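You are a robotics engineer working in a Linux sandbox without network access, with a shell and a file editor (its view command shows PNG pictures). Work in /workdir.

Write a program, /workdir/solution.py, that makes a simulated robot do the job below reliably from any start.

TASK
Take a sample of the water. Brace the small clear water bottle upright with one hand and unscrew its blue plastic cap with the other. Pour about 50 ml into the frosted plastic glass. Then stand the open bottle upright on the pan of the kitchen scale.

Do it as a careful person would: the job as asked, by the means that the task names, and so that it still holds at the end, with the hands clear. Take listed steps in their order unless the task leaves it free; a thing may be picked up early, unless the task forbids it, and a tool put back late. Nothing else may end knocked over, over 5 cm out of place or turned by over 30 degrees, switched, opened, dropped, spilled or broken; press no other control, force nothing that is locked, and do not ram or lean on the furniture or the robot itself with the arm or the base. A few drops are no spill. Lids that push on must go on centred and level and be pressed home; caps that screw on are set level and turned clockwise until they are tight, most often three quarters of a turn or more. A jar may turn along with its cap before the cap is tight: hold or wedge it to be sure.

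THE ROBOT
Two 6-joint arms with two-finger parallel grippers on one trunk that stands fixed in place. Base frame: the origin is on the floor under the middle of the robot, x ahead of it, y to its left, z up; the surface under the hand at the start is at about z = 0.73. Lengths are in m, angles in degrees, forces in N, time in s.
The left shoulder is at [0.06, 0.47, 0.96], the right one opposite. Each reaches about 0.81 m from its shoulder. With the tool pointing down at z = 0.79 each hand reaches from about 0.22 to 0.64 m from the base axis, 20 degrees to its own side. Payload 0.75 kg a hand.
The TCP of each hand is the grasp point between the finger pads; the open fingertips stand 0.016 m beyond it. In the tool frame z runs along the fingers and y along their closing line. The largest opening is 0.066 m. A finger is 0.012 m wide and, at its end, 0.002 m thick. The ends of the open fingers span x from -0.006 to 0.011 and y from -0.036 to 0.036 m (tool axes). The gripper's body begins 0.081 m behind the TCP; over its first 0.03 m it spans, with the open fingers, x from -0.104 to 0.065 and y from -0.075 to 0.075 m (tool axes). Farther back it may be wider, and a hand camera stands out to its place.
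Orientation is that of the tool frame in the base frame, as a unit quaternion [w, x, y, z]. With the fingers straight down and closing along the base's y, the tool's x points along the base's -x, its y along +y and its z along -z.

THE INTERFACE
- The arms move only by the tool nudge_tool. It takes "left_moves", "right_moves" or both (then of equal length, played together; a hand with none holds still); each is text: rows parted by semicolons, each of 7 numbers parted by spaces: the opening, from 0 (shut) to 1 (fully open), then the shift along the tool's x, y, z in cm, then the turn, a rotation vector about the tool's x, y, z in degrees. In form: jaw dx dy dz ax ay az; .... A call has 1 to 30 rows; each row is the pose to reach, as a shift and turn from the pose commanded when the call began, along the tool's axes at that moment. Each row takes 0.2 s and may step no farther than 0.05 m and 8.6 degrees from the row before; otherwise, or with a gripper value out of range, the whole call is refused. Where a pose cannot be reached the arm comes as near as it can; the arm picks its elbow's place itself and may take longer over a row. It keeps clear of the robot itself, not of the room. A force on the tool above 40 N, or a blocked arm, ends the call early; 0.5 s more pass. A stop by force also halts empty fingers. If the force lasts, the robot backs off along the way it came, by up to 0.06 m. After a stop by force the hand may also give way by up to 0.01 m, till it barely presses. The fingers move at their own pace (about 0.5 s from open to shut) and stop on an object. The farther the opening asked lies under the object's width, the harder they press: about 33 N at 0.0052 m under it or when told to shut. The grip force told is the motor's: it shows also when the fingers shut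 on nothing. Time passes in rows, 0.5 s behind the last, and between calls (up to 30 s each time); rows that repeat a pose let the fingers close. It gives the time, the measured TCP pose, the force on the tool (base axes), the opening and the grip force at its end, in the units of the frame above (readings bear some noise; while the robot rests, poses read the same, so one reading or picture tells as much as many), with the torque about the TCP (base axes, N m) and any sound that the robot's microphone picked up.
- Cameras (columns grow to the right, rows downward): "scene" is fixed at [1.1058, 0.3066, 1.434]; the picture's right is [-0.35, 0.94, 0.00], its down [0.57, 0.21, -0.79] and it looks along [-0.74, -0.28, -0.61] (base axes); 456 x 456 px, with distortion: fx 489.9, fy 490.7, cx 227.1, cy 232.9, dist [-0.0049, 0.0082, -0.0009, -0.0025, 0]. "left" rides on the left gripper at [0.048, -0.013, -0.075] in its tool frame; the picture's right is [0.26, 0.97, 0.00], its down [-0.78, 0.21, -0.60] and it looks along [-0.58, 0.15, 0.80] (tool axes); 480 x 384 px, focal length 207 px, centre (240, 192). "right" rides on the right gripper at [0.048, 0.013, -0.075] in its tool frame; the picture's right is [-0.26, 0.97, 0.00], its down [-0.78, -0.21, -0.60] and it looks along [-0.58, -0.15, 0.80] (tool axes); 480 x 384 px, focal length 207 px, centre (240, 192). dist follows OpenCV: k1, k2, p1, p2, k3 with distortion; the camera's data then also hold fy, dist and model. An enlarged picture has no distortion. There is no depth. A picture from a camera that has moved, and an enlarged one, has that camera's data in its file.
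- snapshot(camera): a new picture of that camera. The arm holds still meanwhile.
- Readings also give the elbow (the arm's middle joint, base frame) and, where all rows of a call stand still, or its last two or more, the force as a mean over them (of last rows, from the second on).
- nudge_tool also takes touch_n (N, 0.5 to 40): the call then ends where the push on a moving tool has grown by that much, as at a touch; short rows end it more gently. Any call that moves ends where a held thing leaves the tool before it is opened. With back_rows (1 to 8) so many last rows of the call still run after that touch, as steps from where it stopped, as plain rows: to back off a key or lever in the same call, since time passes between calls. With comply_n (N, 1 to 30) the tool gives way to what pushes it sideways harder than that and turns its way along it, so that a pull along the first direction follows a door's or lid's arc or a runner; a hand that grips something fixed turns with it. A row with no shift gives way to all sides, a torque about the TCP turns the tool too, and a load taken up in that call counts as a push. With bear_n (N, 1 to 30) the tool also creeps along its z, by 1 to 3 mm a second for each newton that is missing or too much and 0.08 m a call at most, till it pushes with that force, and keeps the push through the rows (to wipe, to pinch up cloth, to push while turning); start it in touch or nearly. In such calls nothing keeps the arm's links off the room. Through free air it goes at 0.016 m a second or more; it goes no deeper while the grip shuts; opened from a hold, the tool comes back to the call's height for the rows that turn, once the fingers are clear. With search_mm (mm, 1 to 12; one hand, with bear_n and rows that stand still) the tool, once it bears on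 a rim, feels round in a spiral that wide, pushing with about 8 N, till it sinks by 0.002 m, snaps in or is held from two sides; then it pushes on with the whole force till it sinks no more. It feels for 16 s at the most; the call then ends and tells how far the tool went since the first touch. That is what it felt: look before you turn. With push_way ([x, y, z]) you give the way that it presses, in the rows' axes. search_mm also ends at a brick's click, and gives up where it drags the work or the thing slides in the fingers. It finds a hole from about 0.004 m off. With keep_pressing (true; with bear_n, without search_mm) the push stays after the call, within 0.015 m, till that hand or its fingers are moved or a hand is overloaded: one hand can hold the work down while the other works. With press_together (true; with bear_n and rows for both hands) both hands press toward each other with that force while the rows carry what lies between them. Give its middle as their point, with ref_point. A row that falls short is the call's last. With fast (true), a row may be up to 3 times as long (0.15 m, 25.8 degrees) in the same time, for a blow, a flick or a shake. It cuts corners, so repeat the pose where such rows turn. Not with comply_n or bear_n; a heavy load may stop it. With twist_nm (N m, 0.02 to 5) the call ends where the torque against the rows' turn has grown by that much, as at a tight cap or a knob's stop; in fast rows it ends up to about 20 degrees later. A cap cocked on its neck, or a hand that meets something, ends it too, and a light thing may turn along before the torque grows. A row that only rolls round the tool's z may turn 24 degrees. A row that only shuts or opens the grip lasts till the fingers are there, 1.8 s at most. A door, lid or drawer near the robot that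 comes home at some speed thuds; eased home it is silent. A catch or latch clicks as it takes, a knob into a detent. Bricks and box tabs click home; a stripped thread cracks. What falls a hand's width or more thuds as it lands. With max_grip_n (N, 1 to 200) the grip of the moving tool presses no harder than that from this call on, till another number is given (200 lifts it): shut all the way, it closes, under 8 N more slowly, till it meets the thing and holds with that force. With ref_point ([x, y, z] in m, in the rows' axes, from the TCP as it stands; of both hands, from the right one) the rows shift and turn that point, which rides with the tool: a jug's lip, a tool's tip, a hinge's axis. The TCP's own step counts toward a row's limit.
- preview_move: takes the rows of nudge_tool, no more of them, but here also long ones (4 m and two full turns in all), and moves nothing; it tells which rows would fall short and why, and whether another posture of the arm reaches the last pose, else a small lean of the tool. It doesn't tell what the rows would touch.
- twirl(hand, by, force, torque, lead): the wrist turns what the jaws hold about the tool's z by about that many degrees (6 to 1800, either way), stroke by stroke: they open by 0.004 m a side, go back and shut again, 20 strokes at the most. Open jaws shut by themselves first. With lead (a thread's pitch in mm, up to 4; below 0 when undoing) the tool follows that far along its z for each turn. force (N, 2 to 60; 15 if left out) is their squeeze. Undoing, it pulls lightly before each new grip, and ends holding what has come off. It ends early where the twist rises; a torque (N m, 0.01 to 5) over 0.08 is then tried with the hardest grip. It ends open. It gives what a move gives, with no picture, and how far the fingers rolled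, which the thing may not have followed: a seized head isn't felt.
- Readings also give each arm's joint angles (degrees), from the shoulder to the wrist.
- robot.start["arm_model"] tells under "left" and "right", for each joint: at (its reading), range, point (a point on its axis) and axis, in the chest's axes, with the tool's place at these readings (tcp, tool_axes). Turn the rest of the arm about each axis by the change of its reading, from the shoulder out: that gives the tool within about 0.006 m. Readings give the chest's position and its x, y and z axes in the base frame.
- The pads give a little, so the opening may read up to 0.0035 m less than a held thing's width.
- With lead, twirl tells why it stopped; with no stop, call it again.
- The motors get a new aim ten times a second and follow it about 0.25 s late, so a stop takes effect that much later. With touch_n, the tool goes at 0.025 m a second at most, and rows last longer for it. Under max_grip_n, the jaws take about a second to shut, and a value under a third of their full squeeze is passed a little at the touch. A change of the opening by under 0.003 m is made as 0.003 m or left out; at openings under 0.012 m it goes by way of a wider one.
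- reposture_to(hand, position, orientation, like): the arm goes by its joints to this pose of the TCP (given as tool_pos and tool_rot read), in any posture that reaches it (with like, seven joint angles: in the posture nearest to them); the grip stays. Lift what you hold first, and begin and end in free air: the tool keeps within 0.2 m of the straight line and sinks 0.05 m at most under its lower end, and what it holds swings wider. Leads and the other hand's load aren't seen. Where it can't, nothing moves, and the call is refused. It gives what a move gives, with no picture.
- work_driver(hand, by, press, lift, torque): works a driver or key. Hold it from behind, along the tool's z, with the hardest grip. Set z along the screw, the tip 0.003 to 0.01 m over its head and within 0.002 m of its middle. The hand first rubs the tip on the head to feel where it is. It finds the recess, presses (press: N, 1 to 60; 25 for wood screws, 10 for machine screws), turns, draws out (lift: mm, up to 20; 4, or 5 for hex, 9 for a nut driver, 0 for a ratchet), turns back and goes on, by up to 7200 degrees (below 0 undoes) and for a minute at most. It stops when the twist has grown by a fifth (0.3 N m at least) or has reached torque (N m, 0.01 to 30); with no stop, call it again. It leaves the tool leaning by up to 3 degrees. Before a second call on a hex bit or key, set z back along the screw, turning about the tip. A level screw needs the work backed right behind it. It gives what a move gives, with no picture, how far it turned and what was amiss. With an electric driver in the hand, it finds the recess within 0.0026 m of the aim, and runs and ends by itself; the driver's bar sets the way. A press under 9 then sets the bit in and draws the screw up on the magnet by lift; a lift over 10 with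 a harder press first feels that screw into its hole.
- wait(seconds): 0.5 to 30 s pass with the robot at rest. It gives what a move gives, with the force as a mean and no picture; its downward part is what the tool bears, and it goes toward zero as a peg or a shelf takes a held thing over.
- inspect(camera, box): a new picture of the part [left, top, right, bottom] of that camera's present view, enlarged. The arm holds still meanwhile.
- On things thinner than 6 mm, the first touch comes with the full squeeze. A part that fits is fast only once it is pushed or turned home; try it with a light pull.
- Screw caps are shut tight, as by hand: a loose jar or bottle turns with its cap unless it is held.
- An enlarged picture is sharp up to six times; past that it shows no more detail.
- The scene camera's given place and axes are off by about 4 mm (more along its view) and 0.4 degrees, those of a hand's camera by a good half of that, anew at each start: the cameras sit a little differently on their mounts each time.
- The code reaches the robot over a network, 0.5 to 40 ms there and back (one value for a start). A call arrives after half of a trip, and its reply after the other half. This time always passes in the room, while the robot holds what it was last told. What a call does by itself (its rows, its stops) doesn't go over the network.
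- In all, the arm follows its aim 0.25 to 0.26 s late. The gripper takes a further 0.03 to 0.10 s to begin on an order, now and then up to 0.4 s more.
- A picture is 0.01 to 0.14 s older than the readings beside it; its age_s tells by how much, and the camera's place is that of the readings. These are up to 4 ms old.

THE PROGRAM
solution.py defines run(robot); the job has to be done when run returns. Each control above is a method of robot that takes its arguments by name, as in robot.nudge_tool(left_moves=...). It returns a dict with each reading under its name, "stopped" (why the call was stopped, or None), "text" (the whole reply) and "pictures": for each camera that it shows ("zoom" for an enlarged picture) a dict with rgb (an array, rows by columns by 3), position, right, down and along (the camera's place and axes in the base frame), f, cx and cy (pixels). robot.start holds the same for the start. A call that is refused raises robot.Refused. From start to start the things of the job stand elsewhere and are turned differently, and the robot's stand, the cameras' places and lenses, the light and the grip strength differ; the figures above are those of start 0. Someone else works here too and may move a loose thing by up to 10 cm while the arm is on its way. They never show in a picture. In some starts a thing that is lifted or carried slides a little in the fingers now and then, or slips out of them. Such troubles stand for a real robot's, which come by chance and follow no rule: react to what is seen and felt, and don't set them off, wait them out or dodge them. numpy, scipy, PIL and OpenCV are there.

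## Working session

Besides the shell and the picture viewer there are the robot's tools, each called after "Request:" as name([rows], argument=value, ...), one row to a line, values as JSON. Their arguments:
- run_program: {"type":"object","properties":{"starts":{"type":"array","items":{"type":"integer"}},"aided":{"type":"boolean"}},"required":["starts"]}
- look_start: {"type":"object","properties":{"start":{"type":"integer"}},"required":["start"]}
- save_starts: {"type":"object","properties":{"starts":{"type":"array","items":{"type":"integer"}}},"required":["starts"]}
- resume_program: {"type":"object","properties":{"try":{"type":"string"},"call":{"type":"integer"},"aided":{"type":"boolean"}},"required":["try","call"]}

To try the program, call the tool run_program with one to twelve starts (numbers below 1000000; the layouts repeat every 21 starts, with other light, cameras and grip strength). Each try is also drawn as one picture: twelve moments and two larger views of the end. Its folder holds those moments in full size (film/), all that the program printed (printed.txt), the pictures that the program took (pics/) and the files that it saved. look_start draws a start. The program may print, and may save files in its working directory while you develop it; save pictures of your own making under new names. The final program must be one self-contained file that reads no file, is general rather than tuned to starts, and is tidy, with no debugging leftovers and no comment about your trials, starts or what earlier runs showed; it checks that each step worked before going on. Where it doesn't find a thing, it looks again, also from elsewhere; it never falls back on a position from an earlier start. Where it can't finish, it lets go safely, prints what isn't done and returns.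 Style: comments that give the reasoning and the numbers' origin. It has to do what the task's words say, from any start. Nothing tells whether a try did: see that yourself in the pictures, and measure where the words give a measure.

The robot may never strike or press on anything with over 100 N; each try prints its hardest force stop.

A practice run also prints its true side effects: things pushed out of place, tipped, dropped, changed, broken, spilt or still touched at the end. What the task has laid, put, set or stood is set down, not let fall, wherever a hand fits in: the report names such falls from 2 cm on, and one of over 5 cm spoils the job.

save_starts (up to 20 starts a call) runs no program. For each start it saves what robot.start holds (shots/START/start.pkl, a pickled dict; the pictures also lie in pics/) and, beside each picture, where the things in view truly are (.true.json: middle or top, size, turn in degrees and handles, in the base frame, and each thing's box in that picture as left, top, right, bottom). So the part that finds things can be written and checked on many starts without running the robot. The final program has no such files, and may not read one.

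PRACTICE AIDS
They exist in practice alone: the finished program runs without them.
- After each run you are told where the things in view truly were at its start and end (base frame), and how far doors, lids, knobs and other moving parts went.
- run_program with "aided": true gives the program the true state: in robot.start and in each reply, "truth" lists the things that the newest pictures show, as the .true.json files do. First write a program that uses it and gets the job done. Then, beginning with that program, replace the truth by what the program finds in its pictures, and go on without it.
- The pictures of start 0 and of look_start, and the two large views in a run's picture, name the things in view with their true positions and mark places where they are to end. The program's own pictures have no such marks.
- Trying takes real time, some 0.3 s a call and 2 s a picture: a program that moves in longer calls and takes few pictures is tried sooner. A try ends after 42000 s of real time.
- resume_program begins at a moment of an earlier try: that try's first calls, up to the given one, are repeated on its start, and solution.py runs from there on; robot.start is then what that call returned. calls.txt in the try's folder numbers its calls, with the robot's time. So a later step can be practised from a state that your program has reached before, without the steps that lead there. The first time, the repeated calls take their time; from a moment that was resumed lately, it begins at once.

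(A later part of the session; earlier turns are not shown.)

View /tmp/m.png

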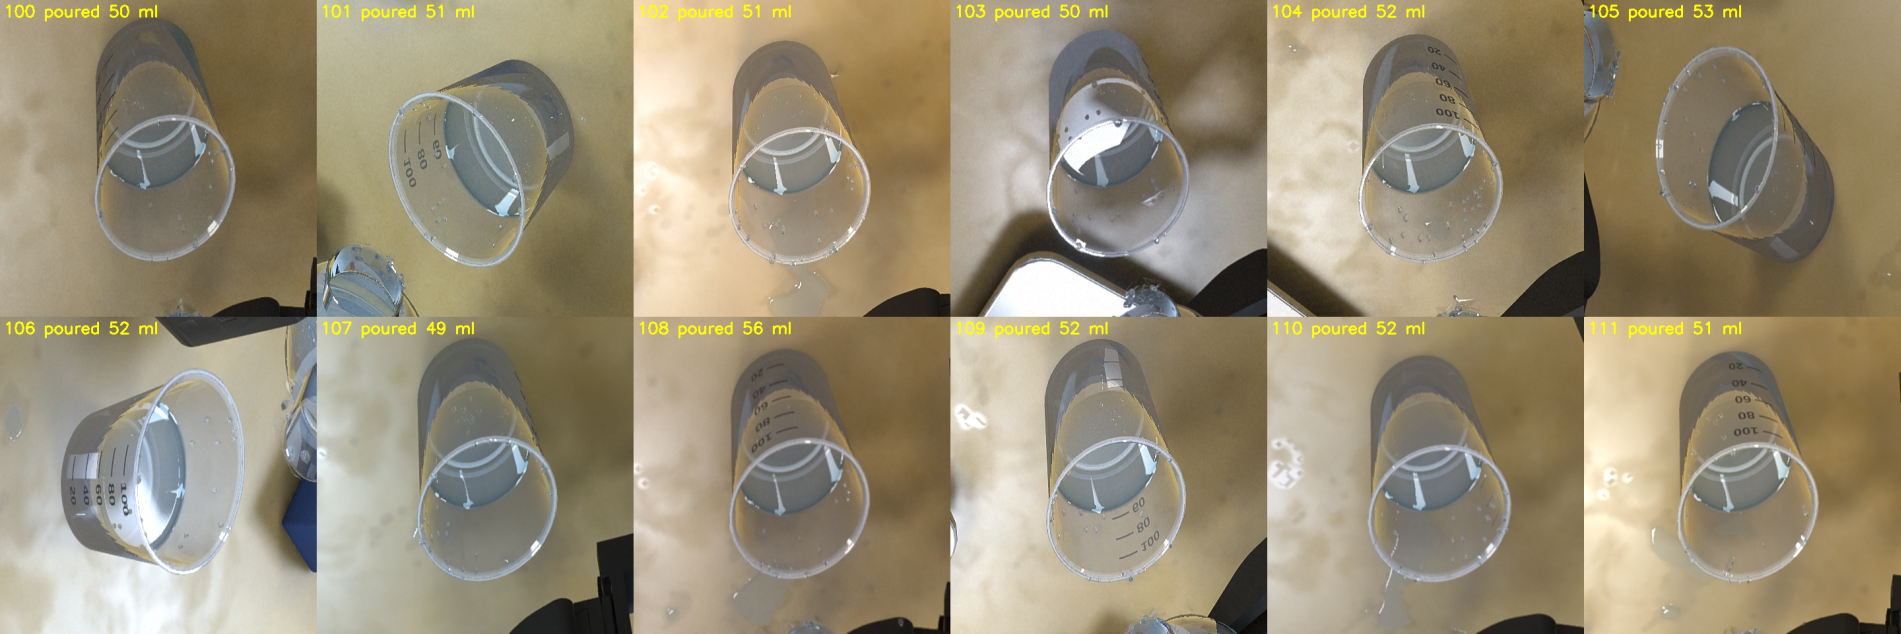

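```bash
cd /workdir && cat src/a_head.py src/b_see.py
```

```text
"""Take a water sample: open the bottle, pour 50 ml into the glass, stand the bottle on the scale.

The left hand braces, pours and sets down, because only it reaches both the glass and the scale.
The right hand unscrews the cap and then lends its camera to watch the water rise. Lengths are in
m, volumes in ml, and angles in degrees except for joint angles and rotation vectors (radians).
"""
import collections
import contextlib
import copy
import itertools
import time

import cv2
import numpy as np
from scipy.ndimage import correlate1d, median_filter
from scipy.optimize import least_squares
from scipy.spatial import cKDTree
from scipy.spatial.transform import Rotation

SAMPLE_ML = 50.0
TABLE = 0.73
UP = np.array([0.0, 0.0, 1.0])

# Sizes of the things, measured on the things themselves; heights count from each one's foot.
BOTTLE_RADIUS, BOTTLE_HEIGHT, MOUTH_RADIUS = 0.031, 0.192, 0.012
FLANGE_RADIUS, FLANGE_HEIGHT = 0.0159, 0.177  # the ring on the neck, under the cap
CAP_RADIUS, CAP_HEIGHT, CAP_MIDDLE = 0.015, 0.0155, 0.188
LABEL_RADIUS, LABEL_HEIGHT, LABEL_MIDDLE = 0.0306, 0.054, 0.101
GLASS_RIM_RADIUS, GLASS_FOOT_RADIUS, GLASS_HEIGHT = 0.0283, 0.0235, 0.0655
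SCALE_WIDTH, SCALE_LENGTH, SCALE_HEIGHT = 0.17, 0.22, 0.018
PAN_SHIFT = 0.018  # the pan's middle lies this far from the scale's, away from the display

# The level at which each thing is sighted: the cap's middle, the glass's rim, the scale's top.
LEVEL = {"cap": TABLE + CAP_MIDDLE, "glass": TABLE + GLASS_HEIGHT, "scale": TABLE + SCALE_HEIGHT}

# Middle and half size of the stretch of table that the hands can reach.
REACH_MIDDLE, REACH_HALF = np.array([0.5, 0.0]), np.array([0.33, 0.55])


class Unfinished(Exception):
    """A step failed for good."""


# ---------------------------------------------------------------------------------- geometry

def unit(vector):
    return vector / np.linalg.norm(vector, axis=-1, keepdims=True)


def rotation(vector):
    return cv2.Rodrigues(np.asarray(vector, float))[0]


def rotation_vector(matrix):
    return Rotation.from_matrix(matrix).as_rotvec()


def heading(azimuth):
    """The level unit vector that points this many degrees left of straight ahead."""
    return np.array([np.cos(np.radians(azimuth)), np.sin(np.radians(azimuth)), 0.0])


def azimuth_of(vector):
    return np.degrees(np.arctan2(vector[1], vector[0]))


def tool_axes(azimuth, pitch):
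    """A tool that points along a heading, pitched down, with its closing line level."""
    y = heading(azimuth + 90)
    z = heading(azimuth) * np.cos(np.radians(pitch)) - UP * np.sin(np.radians(pitch))
    return np.column_stack([np.cross(y, z), y, z])


def ring(radius, height=0.0, count=48):
    angles = np.linspace(0, 2 * np.pi, count, endpoint=False)
    return np.column_stack([radius * np.cos(angles), radius * np.sin(angles), np.full(count, height)])


def level_grid(middle, half, height, cell):
    """Points on a level plane, indexed [along x, along y]."""
    half = np.broadcast_to(half, 2)
    x, y = (np.arange(middle[i] - half[i], middle[i] + half[i], cell) for i in (0, 1))
    return np.stack(np.broadcast_arrays(x[:, None], y[None, :], height), axis=-1)


def gap_on_table(a, b):
    return np.linalg.norm((a - b)[..., :2], axis=-1)


# ---------------------------------------------------------------------------------- seeing

DARK = np.log(50)  # in log green: the robot is darker than this, the table is lighter even in shade


class View:
    """A picture as a pinhole camera sees it, with that camera's place and axes."""

    def __init__(self, picture, camera=None):
        self.camera, self.joints, self.age = camera, None, picture.get("age_s", 0.0)
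        self.rgb, self.f = np.asarray(picture["rgb"]), picture["f"]
        self.centre = np.array([picture["cx"], picture["cy"]])
        if picture.get("dist") is not None:
            cx, cy = self.centre
            lens = np.array([[self.f, 0, cx], [0, picture["fy"], cy], [0, 0, 1]])
            ideal = np.array([[self.f, 0, cx], [0, self.f, cy], [0, 0, 1]])
            self.rgb = cv2.undistort(self.rgb, lens, np.array(picture["dist"]), None, ideal)
        self.size = np.array(self.rgb.shape[1::-1])
        # As the robot reports them; Calibration.correct puts the true ones beside them.
        self.read_position = self.position = np.array(picture["position"], float)
        self.read_axes = self.axes = np.column_stack([picture[k] for k in ("right", "down", "along")])

    def depth(self, points):
        return (points - self.position) @ self.axes[:, 2]

    def project(self, points):
        local = (points - self.position) @ self.axes
        return self.centre + self.f * local[..., :2] / np.maximum(local[..., 2:], 1e-4)

    def ray(self, pixel):
        """The line of sight through a pixel, scaled to a depth of 1."""
        return self.axes @ np.append((pixel - self.centre) / self.f, 1.0)

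    def shows(self, points):
        pixels = self.project(points)
        return np.all((pixels > 1) & (pixels < self.size - 1), axis=-1)

    def logs(self, blur=0.7):
        """Log colour, in which shade and exposure only add a constant."""
        return np.log(cv2.GaussianBlur(self.rgb.astype(np.float32), (0, 0), blur) + 6)


def sample(image, pixels):
    """The image at a 2-D array of pixel positions; a pixel's middle lies at a half."""
    return cv2.remap(image, np.float32(pixels - 0.5), None, cv2.INTER_LINEAR,
                     borderMode=cv2.BORDER_REPLICATE)


def peaks(score, count, apart):
    """Indices of the highest separate maxima of a map."""
    highest = cv2.dilate(score, np.ones((apart, apart), np.uint8))
    found = np.argwhere((score >= highest) & (score > 0))
    return found[np.argsort(-score[tuple(found.T)])[:count]]


def cylinder_outline(sight, radius, height):
    """The outline of an upright cylinder that is seen along sight, as offsets from its middle.

    The underside is left out, because the bottle hides it.
    """
    spread = np.degrees(np.arccos(min(1.0, radius / max(np.hypot(*sight[:2]), 1e-6))))  # of the visible wall
    back = 360 - spread if -sight[2] > height / 2 else -spread  # round the far rim if the top shows
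    near, top = np.linspace(-spread, spread, 40), np.linspace(spread, back, 80)
    angles = np.radians(azimuth_of(-sight) + np.append(near, top))
    return np.column_stack([radius * np.cos(angles), radius * np.sin(angles),
                            np.repeat([-height / 2, height / 2], [len(near), len(top)])])


def fit_outline(view, image, outline, point, response, floor):
    """Shift a known closed outline in space till it lies on the picture's edges.

    response turns colour profiles across the outline into edge strengths. The outline's apparent
    size gives its distance. Returns its place and the share of it that was found.
    """
    closed = np.vstack([outline, outline[:1]])
    run = np.append(0, np.cumsum(np.linalg.norm(np.diff(view.project(point + closed), axis=0), axis=1)))
    outline = np.column_stack([np.interp(np.linspace(0, run[-1], 48, endpoint=False), run, c) for c in closed.T])
    for reach in (0.35, 0.2, 0.12):  # in half widths of the outline, as the fit closes in
        pixels = view.project(point + outline)
        radius = np.ptp(pixels, axis=0).max() / 2
        if not 3 < radius < view.size.max():
            return point, 0.0
        normals = unit(np.roll(pixels, 1, axis=0) - np.roll(pixels, -1, axis=0)) @ [[0, 1], [-1, 0]]
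        normals *= np.sign(np.sum(normals * (pixels - pixels.mean(axis=0))))  # outward
        step = max(0.35, radius / 80)
        count = int(max(reach * radius, 2.0) / step)
        width = int(round(max(0.07 * radius, 1.4) / step))  # of a blurred edge, in steps
        offsets = np.arange(-count - width, count + width + 1) * step
        profiles = sample(image, pixels[:, None] + normals[:, None] * offsets[:, None])
        strength = response(profiles[:, :-2 * width], profiles[:, width:-width], profiles[:, 2 * width:])
        strength = cv2.GaussianBlur(strength, (0, 1), width / 2)
        found = (strength.max(axis=1) > floor) & view.shows(point + outline)
        if found.sum() < 12:
            return point, 0.0
        edges = np.sum(pixels * normals, axis=1) + offsets[width + strength.argmax(axis=1)]
        slack = max(0.5, 0.025 * radius)

        def misses(place):
            return (np.sum(view.project(place + outline) * normals, axis=1) - edges)[found]

        point = least_squares(misses, point, x_scale=1e-3, loss="cauchy", f_scale=slack, max_nfev=15).x
    return point, np.sum(np.abs(misses(point)) < 1.5 * slack) / len(outline)


def cap_colour(view):
    """How much each pixel is of the cap's sky blue, from 0 to 0.7.

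    In log colour the cap has 0.55 to 1.1 more blue than red, and green lies about two thirds of
    the way up to blue. The label is paler; other blue things have far less green. Where bright
    light clips the blue, the green stands in for it.
    """
    red, green, blue = np.moveaxis(view.logs(), 2, 0)
    depth = np.maximum(blue - red, (green - red) / 0.64 * (blue > np.log(230)))
    return np.clip(depth - 2.5 * np.abs(green - red - 0.64 * depth), 0, 0.7) * (blue > np.log(70))


def guess_cap(view, middle, half):
    """Rough places of cap-sized patches of the cap's colour, the bluest first."""
    colour = cap_colour(view)
    for floor in (0.5, 0.35, 0.24):
        mask = cv2.morphologyEx(np.uint8(colour > floor), cv2.MORPH_OPEN, np.ones((3, 3), np.uint8))
        _, _, stats, centres = cv2.connectedComponentsWithStats(mask)
        for index in 1 + np.argsort(-stats[1:, cv2.CC_STAT_AREA])[:12]:
            area, ray = stats[index, cv2.CC_STAT_AREA], view.ray(centres[index] + 0.5)
            # The cap shows about 7 cm2, which tells a patch's distance roughly. From high above,
            # or from below, where the bottle hides half of it, its level tells that better.
            sight = ray * view.f * np.sqrt(7e-4 / area)
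            drop = LEVEL["cap"] - view.position[2]
            if area > 20 and abs(sight[2] - drop) < 0.03 + 0.5 * abs(drop):
                yield view.position + (sight if -0.3 < drop < 0.08 else sight * drop / sight[2])


def fit_cap(view, guess):
    def edge(inner, _, outer):
        """A change of colour, weighted by how much it leads out of the cap's blue."""
        change = np.minimum(np.linalg.norm(inner[..., :3] - outer[..., :3], axis=-1), 1.2)
        return change * np.minimum(inner[..., 3] / 0.25, 1) * (1 - np.minimum(outer[..., 3] / 0.35, 0.75))

    image = np.dstack([view.logs(), np.float32(cap_colour(view))])
    return fit_outline(view, image, cylinder_outline(guess - view.position, CAP_RADIUS, CAP_HEIGHT), guess, edge, 0.04)


def fit_label(view, logs, guess):
    """The label's middle, and a score up to 2: the share of its outline, and of its top that bounds teal.

    Lettering, bar code and the bottle's ribs make outlines too, but without that change of colour.
    """
    def edge(inner, _, outer):
        return np.minimum(np.linalg.norm(inner - outer, axis=-1), 0.8)

    outline = cylinder_outline(guess - view.position, LABEL_RADIUS, LABEL_HEIGHT)
    label, share = fit_outline(view, logs, outline, guess, edge, 0.08)
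    top = label + outline[outline[:, 2] > 0]
    below, above = sample(logs, view.project(np.stack([top - UP * 0.006, top + UP * 0.002]))) @ [-1, 1, 0]
    return label, share + np.mean(below - above > 0.04)


def find_label(view, middle, half):
    """Where the upright bottle's label is, within half of middle and at that height; or None."""
    logs = view.logs()
    fits = [fit_label(view, logs, guess) for guess in level_grid(middle, half, middle[2], 0.01).reshape(-1, 3)]
    fits = [fit_label(view, logs, label) for label, _ in sorted(fits, key=lambda fit: -fit[1])[:5]]
    label, score = max(fits, key=lambda fit: fit[1] * (abs(fit[0][2] - middle[2]) < 0.009))
    return label if score > 1.3 and np.all(np.abs(label - middle) < [half + 0.01, half + 0.01, 0.009]) else None


def match_mouth(view, guess, axis):
    """The middle of the open bottle's mouth, within 25 mm of a guess, and a score up to 1.

    Clear plastic has no colour of its own, so only the direction of edges counts: along the mouth
    and the flange below it. Squaring the gradient as a complex number drops its sign, and edges
    that run any other way cancel out.
    """
    logs = view.logs(1.2)
    grain = np.sum((cv2.Sobel(logs, -1, 1, 0) + 1j * cv2.Sobel(logs, -1, 0, 1)) ** 2, axis=2)
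    grain /= np.abs(grain) + 0.03  # faint edges count fully, the camera's noise does not
    rings = np.stack([ring(MOUTH_RADIUS, 0.0, 64), ring(FLANGE_RADIUS, FLANGE_HEIGHT - BOTTLE_HEIGHT, 64)])
    rings = Rotation.align_vectors([axis], [UP])[0].apply(rings.reshape(-1, 3)).reshape(rings.shape)
    pixel, depth = view.project(guess), view.depth(guess)
    reach = int(0.025 * view.f / depth)
    grain, best = np.pad(grain, 3 * reach), (guess, 0.0)
    for size in (0.95, 1.0, 1.05):
        outline = pixel + size * (view.project(guess + rings) - pixel)
        normals = unit(np.roll(outline, 1, axis=1) - np.roll(outline, -1, axis=1)) @ [1j, -1]
        score = sum((grain[y:y + 2 * reach + 1, x:x + 2 * reach + 1] / normal ** 2).real for (x, y), normal in
                    zip(np.int32(outline.reshape(-1, 2)) + 2 * reach, normals.ravel())) / normals.size
        # The bottle's ribs score up to 0.3 and the mouth 0.35 to 0.7, so each cm from the guess costs 0.08.
        score -= 8 * depth / view.f * np.hypot(*np.ogrid[-reach:reach + 1, -reach:reach + 1])
        if score.max() > best[1]:
            shift = np.array(np.unravel_index(np.argmax(score), score.shape))[::-1] - reach
            best = (view.position + depth * view.ray(pixel + shift), score.max())
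    return best


def guess_glass(view, middle, half):
    """Rough places of thin bright rings of the rim's size, the clearest first.

    The rim is the one part of the frosted glass that shows in any light, and best in blue, where
    the yellow wood behind it is darkest.
    """
    cell = 0.0015
    grid = level_grid(middle, half + 0.04, LEVEL["glass"], cell)
    pixels_per_m = view.f / max(view.depth(grid[len(grid) // 2, grid.shape[1] // 2]), 0.15)
    width = 2 * int(max(1.0, 0.003 * pixels_per_m)) + 1  # about 6 mm, three times the rim's
    ridges = cv2.morphologyEx(view.logs(max(0.6, 0.0004 * pixels_per_m))[..., 2],
                              cv2.MORPH_TOPHAT, np.ones((width, width), np.uint8))
    plan = sample(np.minimum(ridges, 0.12), view.project(grid)) * view.shows(grid)
    x, y = np.mgrid[-28:29, -28:29] * cell
    score = np.zeros(plan.shape, np.float32)
    for radius in GLASS_RIM_RADIUS * np.array([0.92, 1.0, 1.08]):  # a hand's height may be off
        off = np.hypot(x, y) - radius
        on, beside = np.exp(-(off / 0.0016) ** 2), np.exp(-((np.abs(off) - 0.006) / 0.002) ** 2)
        score = np.maximum(score, cv2.filter2D(plan, -1, on / on.sum() - beside / beside.sum()))
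    return [grid[tuple(index)] for index in peaks(score, 6, 15)]


def fit_glass(view, guess):
    def ridge(inner, on, outer):
        """Brighter than both sides, or on a glare at least brighter than the darker one."""
        return np.minimum(on - 0.7 * np.maximum(inner, outer) - 0.3 * np.minimum(inner, outer), 0.3)

    logs = view.logs()
    rim, share = fit_outline(view, logs[..., 2], ring(GLASS_RIM_RADIUS, count=96), guess, ridge, 0.02)
    # The frosted wall is light from any side, unlike dark things whose glints happen to form a ring.
    inside = sample(logs[..., 1], view.project(rim + ring(0.7 * GLASS_RIM_RADIUS))[None])
    return rim, share * (np.median(inside) > DARK)


def table_colours(view, grid):
    """For points of a level plane: log colour, warmth (wood 1, grey 0) and whether they show."""
    logs = sample(view.logs(), view.project(grid))
    warmth = logs[..., 0] - logs[..., 2]
    seen = view.shows(grid) & (logs[..., 1] > DARK)
    wood = seen & (warmth > 0.3)
    return logs, warmth / (np.median(warmth[wood]) if wood.any() else 0.7), seen


def match_scale(view, middle, half=0.04):
    """The pan's middle and a score: a grey oblong amid wood, with display and button at one end.

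    The steel mirrors the room and looks anything from slate to white, so only its lack of colour
    counts. The display has 0.06 more log green than the steel, unless glare washes it out; the
    button is black in any light.
    """
    cell = 0.004
    grid = level_grid(middle, half + 0.14, LEVEL["scale"], cell)
    logs, warmth, seen = table_colours(view, grid)
    grey = np.float32(np.clip(3.5 * (0.45 - warmth), -1, 1) * seen)
    green = np.float32(np.clip(logs @ [-0.5, 1, -0.5], -0.06, 0.12) * (grey > 0.5))
    dark = cv2.morphologyEx(logs[..., 1], cv2.MORPH_BLACKHAT, np.ones((7, 7), np.uint8))
    dark = np.float32(np.minimum(dark, 0.5) * view.shows(grid))
    x, y = np.mgrid[-40:41, -40:41] * cell

    def contrast(image, on, off):
        return cv2.filter2D(image, -1, on / on.sum() - off / off.sum())

    best = (middle, 0.0)
    for yaw in range(0, 360, 6):
        way = heading(yaw)  # from the display toward the pan
        along, across = x * way[0] + y * way[1], x * way[1] - y * way[0]
        outside = np.maximum(np.abs(along) - SCALE_LENGTH / 2, np.abs(across) - SCALE_WIDTH / 2)
        # Display (60 x 24 mm) and button (18 mm, 55 mm to its side) lie 87 mm from the middle.
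        display = (np.abs(along + 0.087) < 0.012) & (np.abs(across) < 0.03)
        button = np.hypot(along + 0.087, across - 0.055) < 0.009
        steel = (outside < -0.005) & (along > -0.065) & (along < -0.03)
        outline = contrast(grey, (outside < 0) & (outside > -0.025), (outside > 0.004) & (outside < 0.025))
        marks = contrast(green, display, steel) / 0.07 + contrast(dark, button, steel) / 0.7
        score = outline / 2 * np.clip(0.3 + marks, 0, 1)
        index = np.unravel_index(np.argmax(score), score.shape)
        if score[index] > best[1]:
            best = (grid[index] + PAN_SHIFT * way, score[index])
    return best


def guess_scale(view, middle, half):
    pan, score = match_scale(view, middle, half)
    return [pan] if score > 0.2 else []


GUESS = {"cap": guess_cap, "glass": guess_glass, "scale": guess_scale}
FIT = {"cap": fit_cap, "glass": fit_glass, "scale": match_scale}


def find(view, thing, middle, half):
    """Where a close view shows the thing, within half of middle on the table; or None."""
    best, best_score = None, 0.5  # at least half of the outline has to show
    for guess in GUESS[thing](view, middle, half):
        point, score = FIT[thing](view, guess)
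        # A look-alike of another size comes out at the wrong height. Allowed are 25 mm for a hand
        # that is not yet calibrated and 6% for the apparent size.
        slack = 0.06 * np.abs(point - view.position)
        if score > best_score and np.all(np.abs(point - np.append(middle[:2], LEVEL[thing]))
                                         < slack + [half, half, 0.025]):
            best, best_score = point, score
    return best
```

```bash
cd /workdir && cat src/c_arm.py src/d_cal.py
```

```text
# ---------------------------------------------------------------------------------- the arms

JOINTS = [0, 1, 3, 4, 5, 6]  # the third of the seven joints told is a dummy
WRIST_PITCH = 4

# Friction holds a joint till its command is this far ahead (half the width of its dead band).
# These are the low ends of what the readings show, since too much would overshoot.
DEAD_BAND = np.radians([0.1, 0.9, 0.35, 0.15, 0.2, 0.15])
SAG = np.radians([0.0, -1.2, 0.0, 0.0, 0.0, 0.0])  # the middle of that band under the arm's weight
SAG_RANGE = np.radians([[-1.5, -4.6, -2.5, -1.5, -1.5, -1.5], [1.5, 0.0, 1.0, 1.5, 1.5, 1.5]])  # from empty to loaded
STILL = np.radians(0.12)  # a joint that is to move less than this keeps its side of the band


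class Interrupted(Unfinished):
    """A step was cut short and may be begun again."""


class Overloaded(Interrupted):
    """A move was stopped by the force reading."""


class Unreachable(Interrupted):
    """A move cannot be made from here."""


class Arm:
    """One arm, commanded in true poses: the readings' errors and the joints' lag are made up for."""

    def __init__(self, bench, side):
        self.bench, self.side = bench, side
        start = bench.robot.start
        model, chest = start["arm_model"][side], np.array(start["chest position"])
        self.zero, self.limits = np.radians(model["at"])[JOINTS], np.radians(model["range"])[JOINTS]
        self.pivots, self.spins = np.array(model["point"])[JOINTS] + chest, unit(np.array(model["axis"])[JOINTS])
        self.tcp = np.array(model["tcp"]) + chest
        self.tool = Rotation.from_matrix(np.transpose(model["tool_axes"])).as_matrix()
        self.shoulder = self.pivots[1]
        self.error = np.zeros(len(ARM_SPREAD))  # kept up to date by Calibration
        self.read(start)
        self.aim, self.sag, self.way = self.joints, SAG.copy(), np.zeros(6)
        self.commanded, self.opening = None, 1.0
        view, (place, axes) = View(start["pictures"][side]), self.chain(self.joints)[:2]
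        self.eye, self.eye_axes = (view.position - place) @ axes, axes.T @ view.axes

    def read(self, reply):
        """Take in the readings. The joints are told to 0.1 degree only; the pose refines them."""
        w, x, y, z = reply[self.side + "_tool_rot"]
        self.joints = self.inverse(np.array(reply[self.side + "_tool_pos"]),
                                   Rotation.from_quat([x, y, z, w]).as_matrix(),
                                   np.radians(reply[self.side + "_joint angles"])[JOINTS])[0]
        self.gap, self.force = reply[self.side + "_finger_gap"], reply[self.side + "_contact_force"]

    def chain(self, joints, error=None):
        """The tool's place and axes, and each joint's axis and pivot: as read, or with an error."""
        turn, shift = np.eye(3), np.zeros(3)
        if error is not None:
            joints, turn = joints + error[:6], rotation([error[6], error[7], 0])
            shift = self.shoulder - turn @ self.shoulder + error[8:11]
        spins, pivots = np.empty((6, 3)), np.empty((6, 3))
        for i in range(6):
            spins[i], pivots[i] = turn @ self.spins[i], turn @ self.pivots[i] + shift
            turn = turn @ rotation(self.spins[i] * (joints[i] - self.zero[i]))
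            shift = pivots[i] - turn @ self.pivots[i]
        return turn @ self.tcp + shift, turn @ self.tool, spins, pivots

    def inverse(self, place, axes, joints, error=None):
        """Joints for a pose by damped least squares, and what is left over (a radian as 0.2 m)."""
        for _ in range(40):
            at, turned, spins, pivots = self.chain(joints, error)
            miss = np.append(place - at, 0.2 * cv2.Rodrigues(axes @ turned.T)[0])
            if np.linalg.norm(miss) < 3e-5:
                break
            jacobian = np.vstack([np.cross(spins, at - pivots).T, 0.2 * spins.T])
            step = jacobian.T @ np.linalg.solve(jacobian @ jacobian.T + 2e-5 * np.eye(6), miss)
            joints = np.clip(joints + step * min(1.0, 0.4 / np.abs(step).max()), *self.limits.T)
        return joints, np.linalg.norm(miss)

    def pose(self, joints=None):
        """The tool's true place and axes, now or at given joints."""
        return self.chain(self.joints if joints is None else joints, self.error)[:2]

    def bearing(self, point):
        return azimuth_of(point - self.shoulder)

    def posture(self, point, wrist_pitch, roll=0.0):
        """Rough joints for reaching toward a point, to start a search from."""
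        return np.radians([self.bearing(point) * np.sign(self.spins[0, 2]), 25, 95, 0, wrist_pitch,
                           roll * np.sign(self.spins[5] @ self.tool[:, 2])])

    def from_above(self, place, pitch=90.0, roll=0.0, spare=0.0):
        """Joints that point the tool down and outward at a place, the wrist rolled left; or None."""
        path = self.solve([(place, tool_axes(self.bearing(place), pitch))], self.posture(place, 60), spare)
        if path is None:
            return None
        _, axes, spins, _ = self.chain(path[0])
        return np.append(path[0][:5], np.radians(roll) * -np.sign(spins[5] @ axes[:, 2]))

    def solve(self, poses, seed=None, spare=0.0):
        """Joints for a row of true poses, or None unless all can be followed in one posture.

        The robot drops rows where the wrist or the elbow is nearly straight, so both keep 12
        degrees from that; spare adds to the margins when a plan has to allow for corrections.
        """
        joints, path = self.aim if seed is None else seed, []
        bent = np.sign(joints[WRIST_PITCH])
        for place, axes in poses:
            joints, miss = self.inverse(place, axes, joints, self.error)
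            room = np.degrees(np.minimum(joints - self.limits[:, 0], self.limits[:, 1] - joints))
            if (miss > 5e-4 or room.min() < 3 + spare / 2 or room[2] < 12 + spare
                    or np.degrees(joints[WRIST_PITCH]) * bent < 12 + spare):
                return None
            path.append(joints)
        return path

    def play(self, path, free=True):
        """Go through these joint angles, and take a move through free air up again if force stops it.

        At a long stretch the joints' friction alone can read as the 40 N that stop a move.
        """
        for _ in range(2 if free else 0):
            try:
                self.steer(path, free)
                return
            except Overloaded:
                path = path[np.argmin(np.abs(path - self.joints).max(axis=1)):]
        self.steer(path, free)

    def steer(self, path, free):
        """Go through these joint angles, one to a row, with the command ahead by each joint's lag.

        Only a move in free air tells of that lag; what one in touch misses by is left alone.
        """
        if self.commanded is None:
            self.swing(self.joints)
        began, steady, steps, pose = self.joints, self.joints if free else self.aim, [], self.commanded
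        for joints in path:
            moving = np.abs(joints - steady) > STILL
            self.way = np.where(moving, np.sign(joints - steady), self.way)
            steady = np.where(moving, joints, steady)
            # Crossing the dead band lengthens a row, which may step 0.05 m and 8.6 degrees at most.
            steps += between(pose, self.chain(joints + self.sag + self.way * DEAD_BAND)[:2], 0.048, 8.3)
            pose = steps[-1]
        self.aim = path[-1]
        for first in range(0, len(steps), 30):
            self.send(steps[first:first + 30])
        # What a joint has missed by shows its sag, if it has moved or is yet to start moving.
        miss = self.aim - self.joints
        telling = (miss * self.way > 0) | ((self.joints - began) * self.way > STILL)
        self.sag = np.clip(self.sag + 0.8 * miss * telling * free, *SAG_RANGE)

    def send(self, poses, **options):
        origin, frame = self.commanded
        rows = [[self.opening, *(100 * (place - origin) @ frame), *np.degrees(rotation_vector(frame.T @ axes))]
                for place, axes in poses]
        text = "; ".join(" ".join(f"{value:.3f}" for value in row) for row in rows)
        reply = self.bench.call("nudge_tool", **{self.side + "_moves": text}, **options)
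        self.commanded = poses[-1]
        # Under load and at full reach the tool trails by up to 7 cm; more means that rows were dropped.
        astray = np.linalg.norm(self.chain(self.joints)[0] - poses[-1][0]) > 0.1
        self.check(reply["stopped"] or ("it fell short" if astray else None))

    def check(self, stopped):
        if stopped:
            self.commanded, self.aim = None, self.joints
            raise (Overloaded if "force" in stopped else Interrupted)(f"the {self.side} arm stopped: {stopped}")

    def swing(self, joints):
        """Go by the joints, through a straight wrist if need be; this also resets the command."""
        place, axes = self.chain(joints + self.sag)[:2]
        x, y, z, w = Rotation.from_matrix(axes).as_quat().tolist()
        reply = self.bench.call("reposture_to", hand=self.side, position=place.tolist(), orientation=[w, x, y, z],
                                like=np.insert(np.degrees(joints), 2, 0.0).tolist())
        self.check(reply["stopped"])
        self.commanded, self.aim, self.way = (place, axes), joints, np.zeros(6)

    def follow(self, poses, hold=1, free=True):
        path = self.solve(poses)
        if path is None:
            raise Unreachable(f"the {self.side} arm cannot reach {np.round(poses[-1][0], 2)}")
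        self.play(path + path[-1:] * hold, free)

    def move(self, place, axes=None, step=0.025, turn=6.0, free=True):
        """Go straight to a true pose, by at most step and turn in each row of 0.2 s."""
        start = self.pose(self.aim)
        self.follow(between(start, (place, start[1] if axes is None else axes), step, turn), free=free)

    def shift(self, offset, step=0.025, free=True):
        self.move(self.pose(self.aim)[0] + offset, step=step, free=free)

    def glide(self, joints):
        """Go by the joints without changing posture, which takes the tool round the shoulder."""
        count = int(np.degrees(np.abs(joints - self.aim) * [2.2, 2.2, 1.6, 1, 1, 1]).max() / 7) + 1
        self.play(list(np.linspace(self.aim, joints, count + 1)[1:]) + [joints])

    def off_aim(self):
        return self.pose()[0] - self.pose(self.aim)[0]

    def settle(self, within=0.0012):
        """Repeat the aim till the joints have come to it."""
        for _ in range(6):
            if np.linalg.norm(self.off_aim()) < within and np.abs(self.joints - self.aim).max() < 0.012:
                return
            self.play([self.aim] * 2)

    def sink(self):
        """Press on while friction holds the tool well above its aim; going down, that reads as 12 N at most."""
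        for _ in range(4):
            if self.off_aim()[2] > 0.012 and self.force[2] < 12:
                self.play([self.aim] * 2)

    def fingers(self, opening, rows, **options):
        """Move the fingers with the arm's command left as it is."""
        if self.commanded is None:
            self.swing(self.joints)
        self.opening = opening
        self.send([self.commanded] * rows, **options)

    def grip(self, force):
        self.fingers(0.0, 8, max_grip_n=force)  # that takes 1 s under a force limit, and may begin 0.5 s late

    def release(self):
        self.fingers(1.0, 5)


def between(start, end, step, turn):
    """Poses along the straight way from one pose to another, the last one included."""
    shift, spin = end[0] - start[0], rotation_vector(end[1] @ start[1].T)
    count = int(max(np.linalg.norm(shift) / step, np.degrees(np.linalg.norm(spin)) / turn)) + 1
    return [(start[0] + shift * k / count, rotation(spin * k / count) @ start[1]) for k in range(1, count + 1)]


# ---------------------------------------------------------------------------------- calibration

# A hand lies up to 3 cm and 7 degrees from where it is read. That comes down to a few constants,
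# whose usual sizes are: six joint zeros, the tilt (2) and shift (3) of the arm's foot, and the
# shift (3) and turn (3) of its camera on the mount. The scene camera has only a shift and a turn.
ARM_SPREAD = np.array([*np.radians([1.3, 0.5, 0.8, 3.0, 1.8, 1.5, 0.3, 0.3]), 0.005, 0.005, 0.0015,
                       *[0.0023] * 3, *np.radians([0.25] * 3)])
SCENE_SPREAD = np.array([*[0.005] * 3, *np.radians([0.4] * 3)])
FINGERTIP = np.array([0.007, 0.0337, 0.016])  # the corner of an open finger that the camera sees


def sighting_weights(sight, across, along):
    """The matrix that turns a sighting's miss into standard deviations."""
    lengthwise = np.outer(unit(sight), unit(sight))
    return (np.eye(3) - lengthwise) / across + lengthwise / along


class Calibration:
    """Finds the errors of arms and cameras, and the things' places, from all sightings together.

    The unknowns are one vector: both arms' errors, the scene camera's, and a place for each
    spot at which a thing has stood.
    """

    def __init__(self, arms):
        self.arms = arms
        self.spread = np.concatenate([ARM_SPREAD, ARM_SPREAD, SCENE_SPREAD])
        self.prior, self.state = np.zeros(len(self.spread)), np.zeros(len(self.spread))
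        self.covariance = np.diag(self.spread ** 2)
        size = len(ARM_SPREAD)
        self.part = {"left": slice(0, size), "right": slice(size, 2 * size), "scene": slice(2 * size, len(self.spread))}
        self.spots, self.sightings = {}, []

    def where(self, thing):
        return self.state[self.spots[thing]].copy()

    def camera(self, name, joints, read_position):
        """The turn that corrects a camera's axes, its true place, and how that depends on the errors.

        The last is a function that gives, for a point fixed to the camera, its shift by each error.
        """
        error, eye3 = self.state[self.part[name]], np.eye(3)
        if name == "scene":
            eye = read_position + error[:3]
            return rotation(error[3:]), eye, lambda point: np.vstack([eye3, np.cross(eye3, point - eye)]).T
        arm = self.arms[name]
        read_place, read_axes = arm.chain(joints)[:2]
        place, axes, spins, pivots = arm.chain(joints, error)
        eye = place + axes @ ((read_position - read_place) @ read_axes + error[11:14])
        return axes @ rotation(error[14:]) @ read_axes.T, eye, lambda point: np.vstack([
            np.cross(spins, point - pivots), np.cross(eye3[:2], point - arm.shoulder), eye3,
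            axes.T, np.cross(axes.T, point - eye)]).T

    def correct(self, view):
        turn, view.position, _ = self.camera(view.camera, view.joints, view.read_position)
        view.axes = turn @ view.read_axes
        return view

    def weigh(self, sighting):
        """A sighting's miss in standard deviations, and its derivative by the unknowns."""
        name, joints, read_position, sight, spot, noise = sighting
        turn, eye, sensitivity = self.camera(name, joints, read_position)
        seen, jacobian = eye + turn @ sight, np.zeros((3, len(self.state)))
        jacobian[:, self.part[name]] = sensitivity(seen)
        if isinstance(spot, slice):
            target, jacobian[:, spot] = self.state[spot], -np.eye(3)
        else:  # a point of the hand itself, which tells of the camera's mount alone
            place, axes = self.arms[name].pose(joints)
            target, jacobian[:, self.part[name].start:self.part[name].stop - 6] = place + axes @ spot, 0.0
        weights = sighting_weights(turn @ sight, *noise)
        return weights @ (seen - target), weights @ jacobian

    def sighting(self, view, point, spot):
        """Bearings are good to about 0.2 degree, and distances, from apparent size, to 1.5%."""
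        sight = view.read_axes @ ((point - view.position) @ view.axes)
        distance = np.linalg.norm(sight)
        across = np.hypot(0.0003, (0.001 if view.camera == "scene" else 0.0035) * distance)
        return view.camera, view.joints, view.read_position, sight, spot, (across, np.hypot(0.002, 0.015 * distance))

    def new_spot(self, thing, point):
        """From here on the thing stands elsewhere; only its level is known, to 1.5 mm."""
        self.spots[thing] = slice(len(self.state), len(self.state) + 3)
        point = np.append(point[:2], LEVEL[thing])
        self.prior, self.state = np.append(self.prior, point), np.append(self.state, point)
        self.spread = np.append(self.spread, [0.1, 0.1, 0.0015])
        self.solve()

    def add(self, view, thing, point):
        """Take in a sighting. One that misses by five standard deviations means the thing has moved."""
        moved = thing not in self.spots
        if not moved:
            miss, jacobian = self.weigh(self.sighting(view, point, self.spots[thing]))
            moved = miss @ np.linalg.solve(np.eye(3) + jacobian @ self.covariance @ jacobian.T, miss) > 25
        if moved:
            self.new_spot(thing, point)
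        self.sightings.append(self.sighting(view, point, self.spots[thing]))
        self.solve()

    def add_fingertips(self, view):
        """Sight the open fingers' corners: the bottle leaves them only 2 mm on either side."""
        place, axes = self.arms[view.camera].pose(view.joints)
        _, patches = cv2.connectedComponents(cv2.morphologyEx(
            np.uint8(view.rgb.max(axis=2) < 85), cv2.MORPH_OPEN, np.ones((2, 2), np.uint8)))
        for side in ([1, 1, 1], [1, -1, 1]):
            corner, beyond, inside = (view.project(place + axes @ ((FINGERTIP + off) * side)) for off in (
                np.zeros(3), [0.001, -0.0005, 0.001], [-0.003, 0.005, -0.012]))
            finger = patches[int(inside[1]), int(inside[0])]
            pixels = np.argwhere(patches == finger)[:, ::-1] + 0.5
            pixels = pixels[np.abs(pixels - corner).max(axis=1) < 25]
            if finger and len(pixels):
                tip = pixels[np.argmax(pixels @ (beyond - corner))]
                if np.linalg.norm(tip - corner) < 14:  # three times what the mount is usually off
                    seen = view.position + view.ray(tip) * view.depth(place + axes @ (FINGERTIP * side))
                    self.sightings.append((*self.sighting(view, seen, FINGERTIP * side)[:5], (0.0005, 0.02)))
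        self.solve()

    def solve(self):
        """Gauss-Newton; after the first round, sightings that do not fit lose their weight."""
        for round_number in range(3):
            normal, pull = np.diag(self.spread ** -2.0), (self.prior - self.state) / self.spread ** 2
            for sighting in self.sightings:
                miss, jacobian = self.weigh(sighting)
                new = round_number == 0 and sighting is self.sightings[-1]
                weight = 1.0 if new else 1 / (1 + miss @ miss / 12)
                normal += weight * jacobian.T @ jacobian
                pull -= weight * jacobian.T @ miss
            self.covariance = np.linalg.inv(normal)
            self.state = self.state + self.covariance @ pull
            for name, arm in self.arms.items():
                arm.error = self.state[self.part[name]]

    def worth(self, arm, joints, things):
        """How much sightings of these things from this posture would tell, in nats."""
        place, axes = arm.chain(joints)[:2]
        turn, eye, _ = self.camera(arm.side, joints, place + axes @ arm.eye)
        rows = [np.zeros((0, len(self.state)))]
        for thing in things:
            sight = turn.T @ (self.where(thing) - eye)
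            noise = np.linalg.norm(sight) * np.array([0.0035, 0.015])
            rows.append(self.weigh((arm.side, joints, place + axes @ arm.eye, sight, self.spots[thing], noise))[1])
        jacobian = np.vstack(rows)
        return np.linalg.slogdet(np.eye(len(jacobian)) + jacobian @ self.covariance @ jacobian.T)[1] / 2
```

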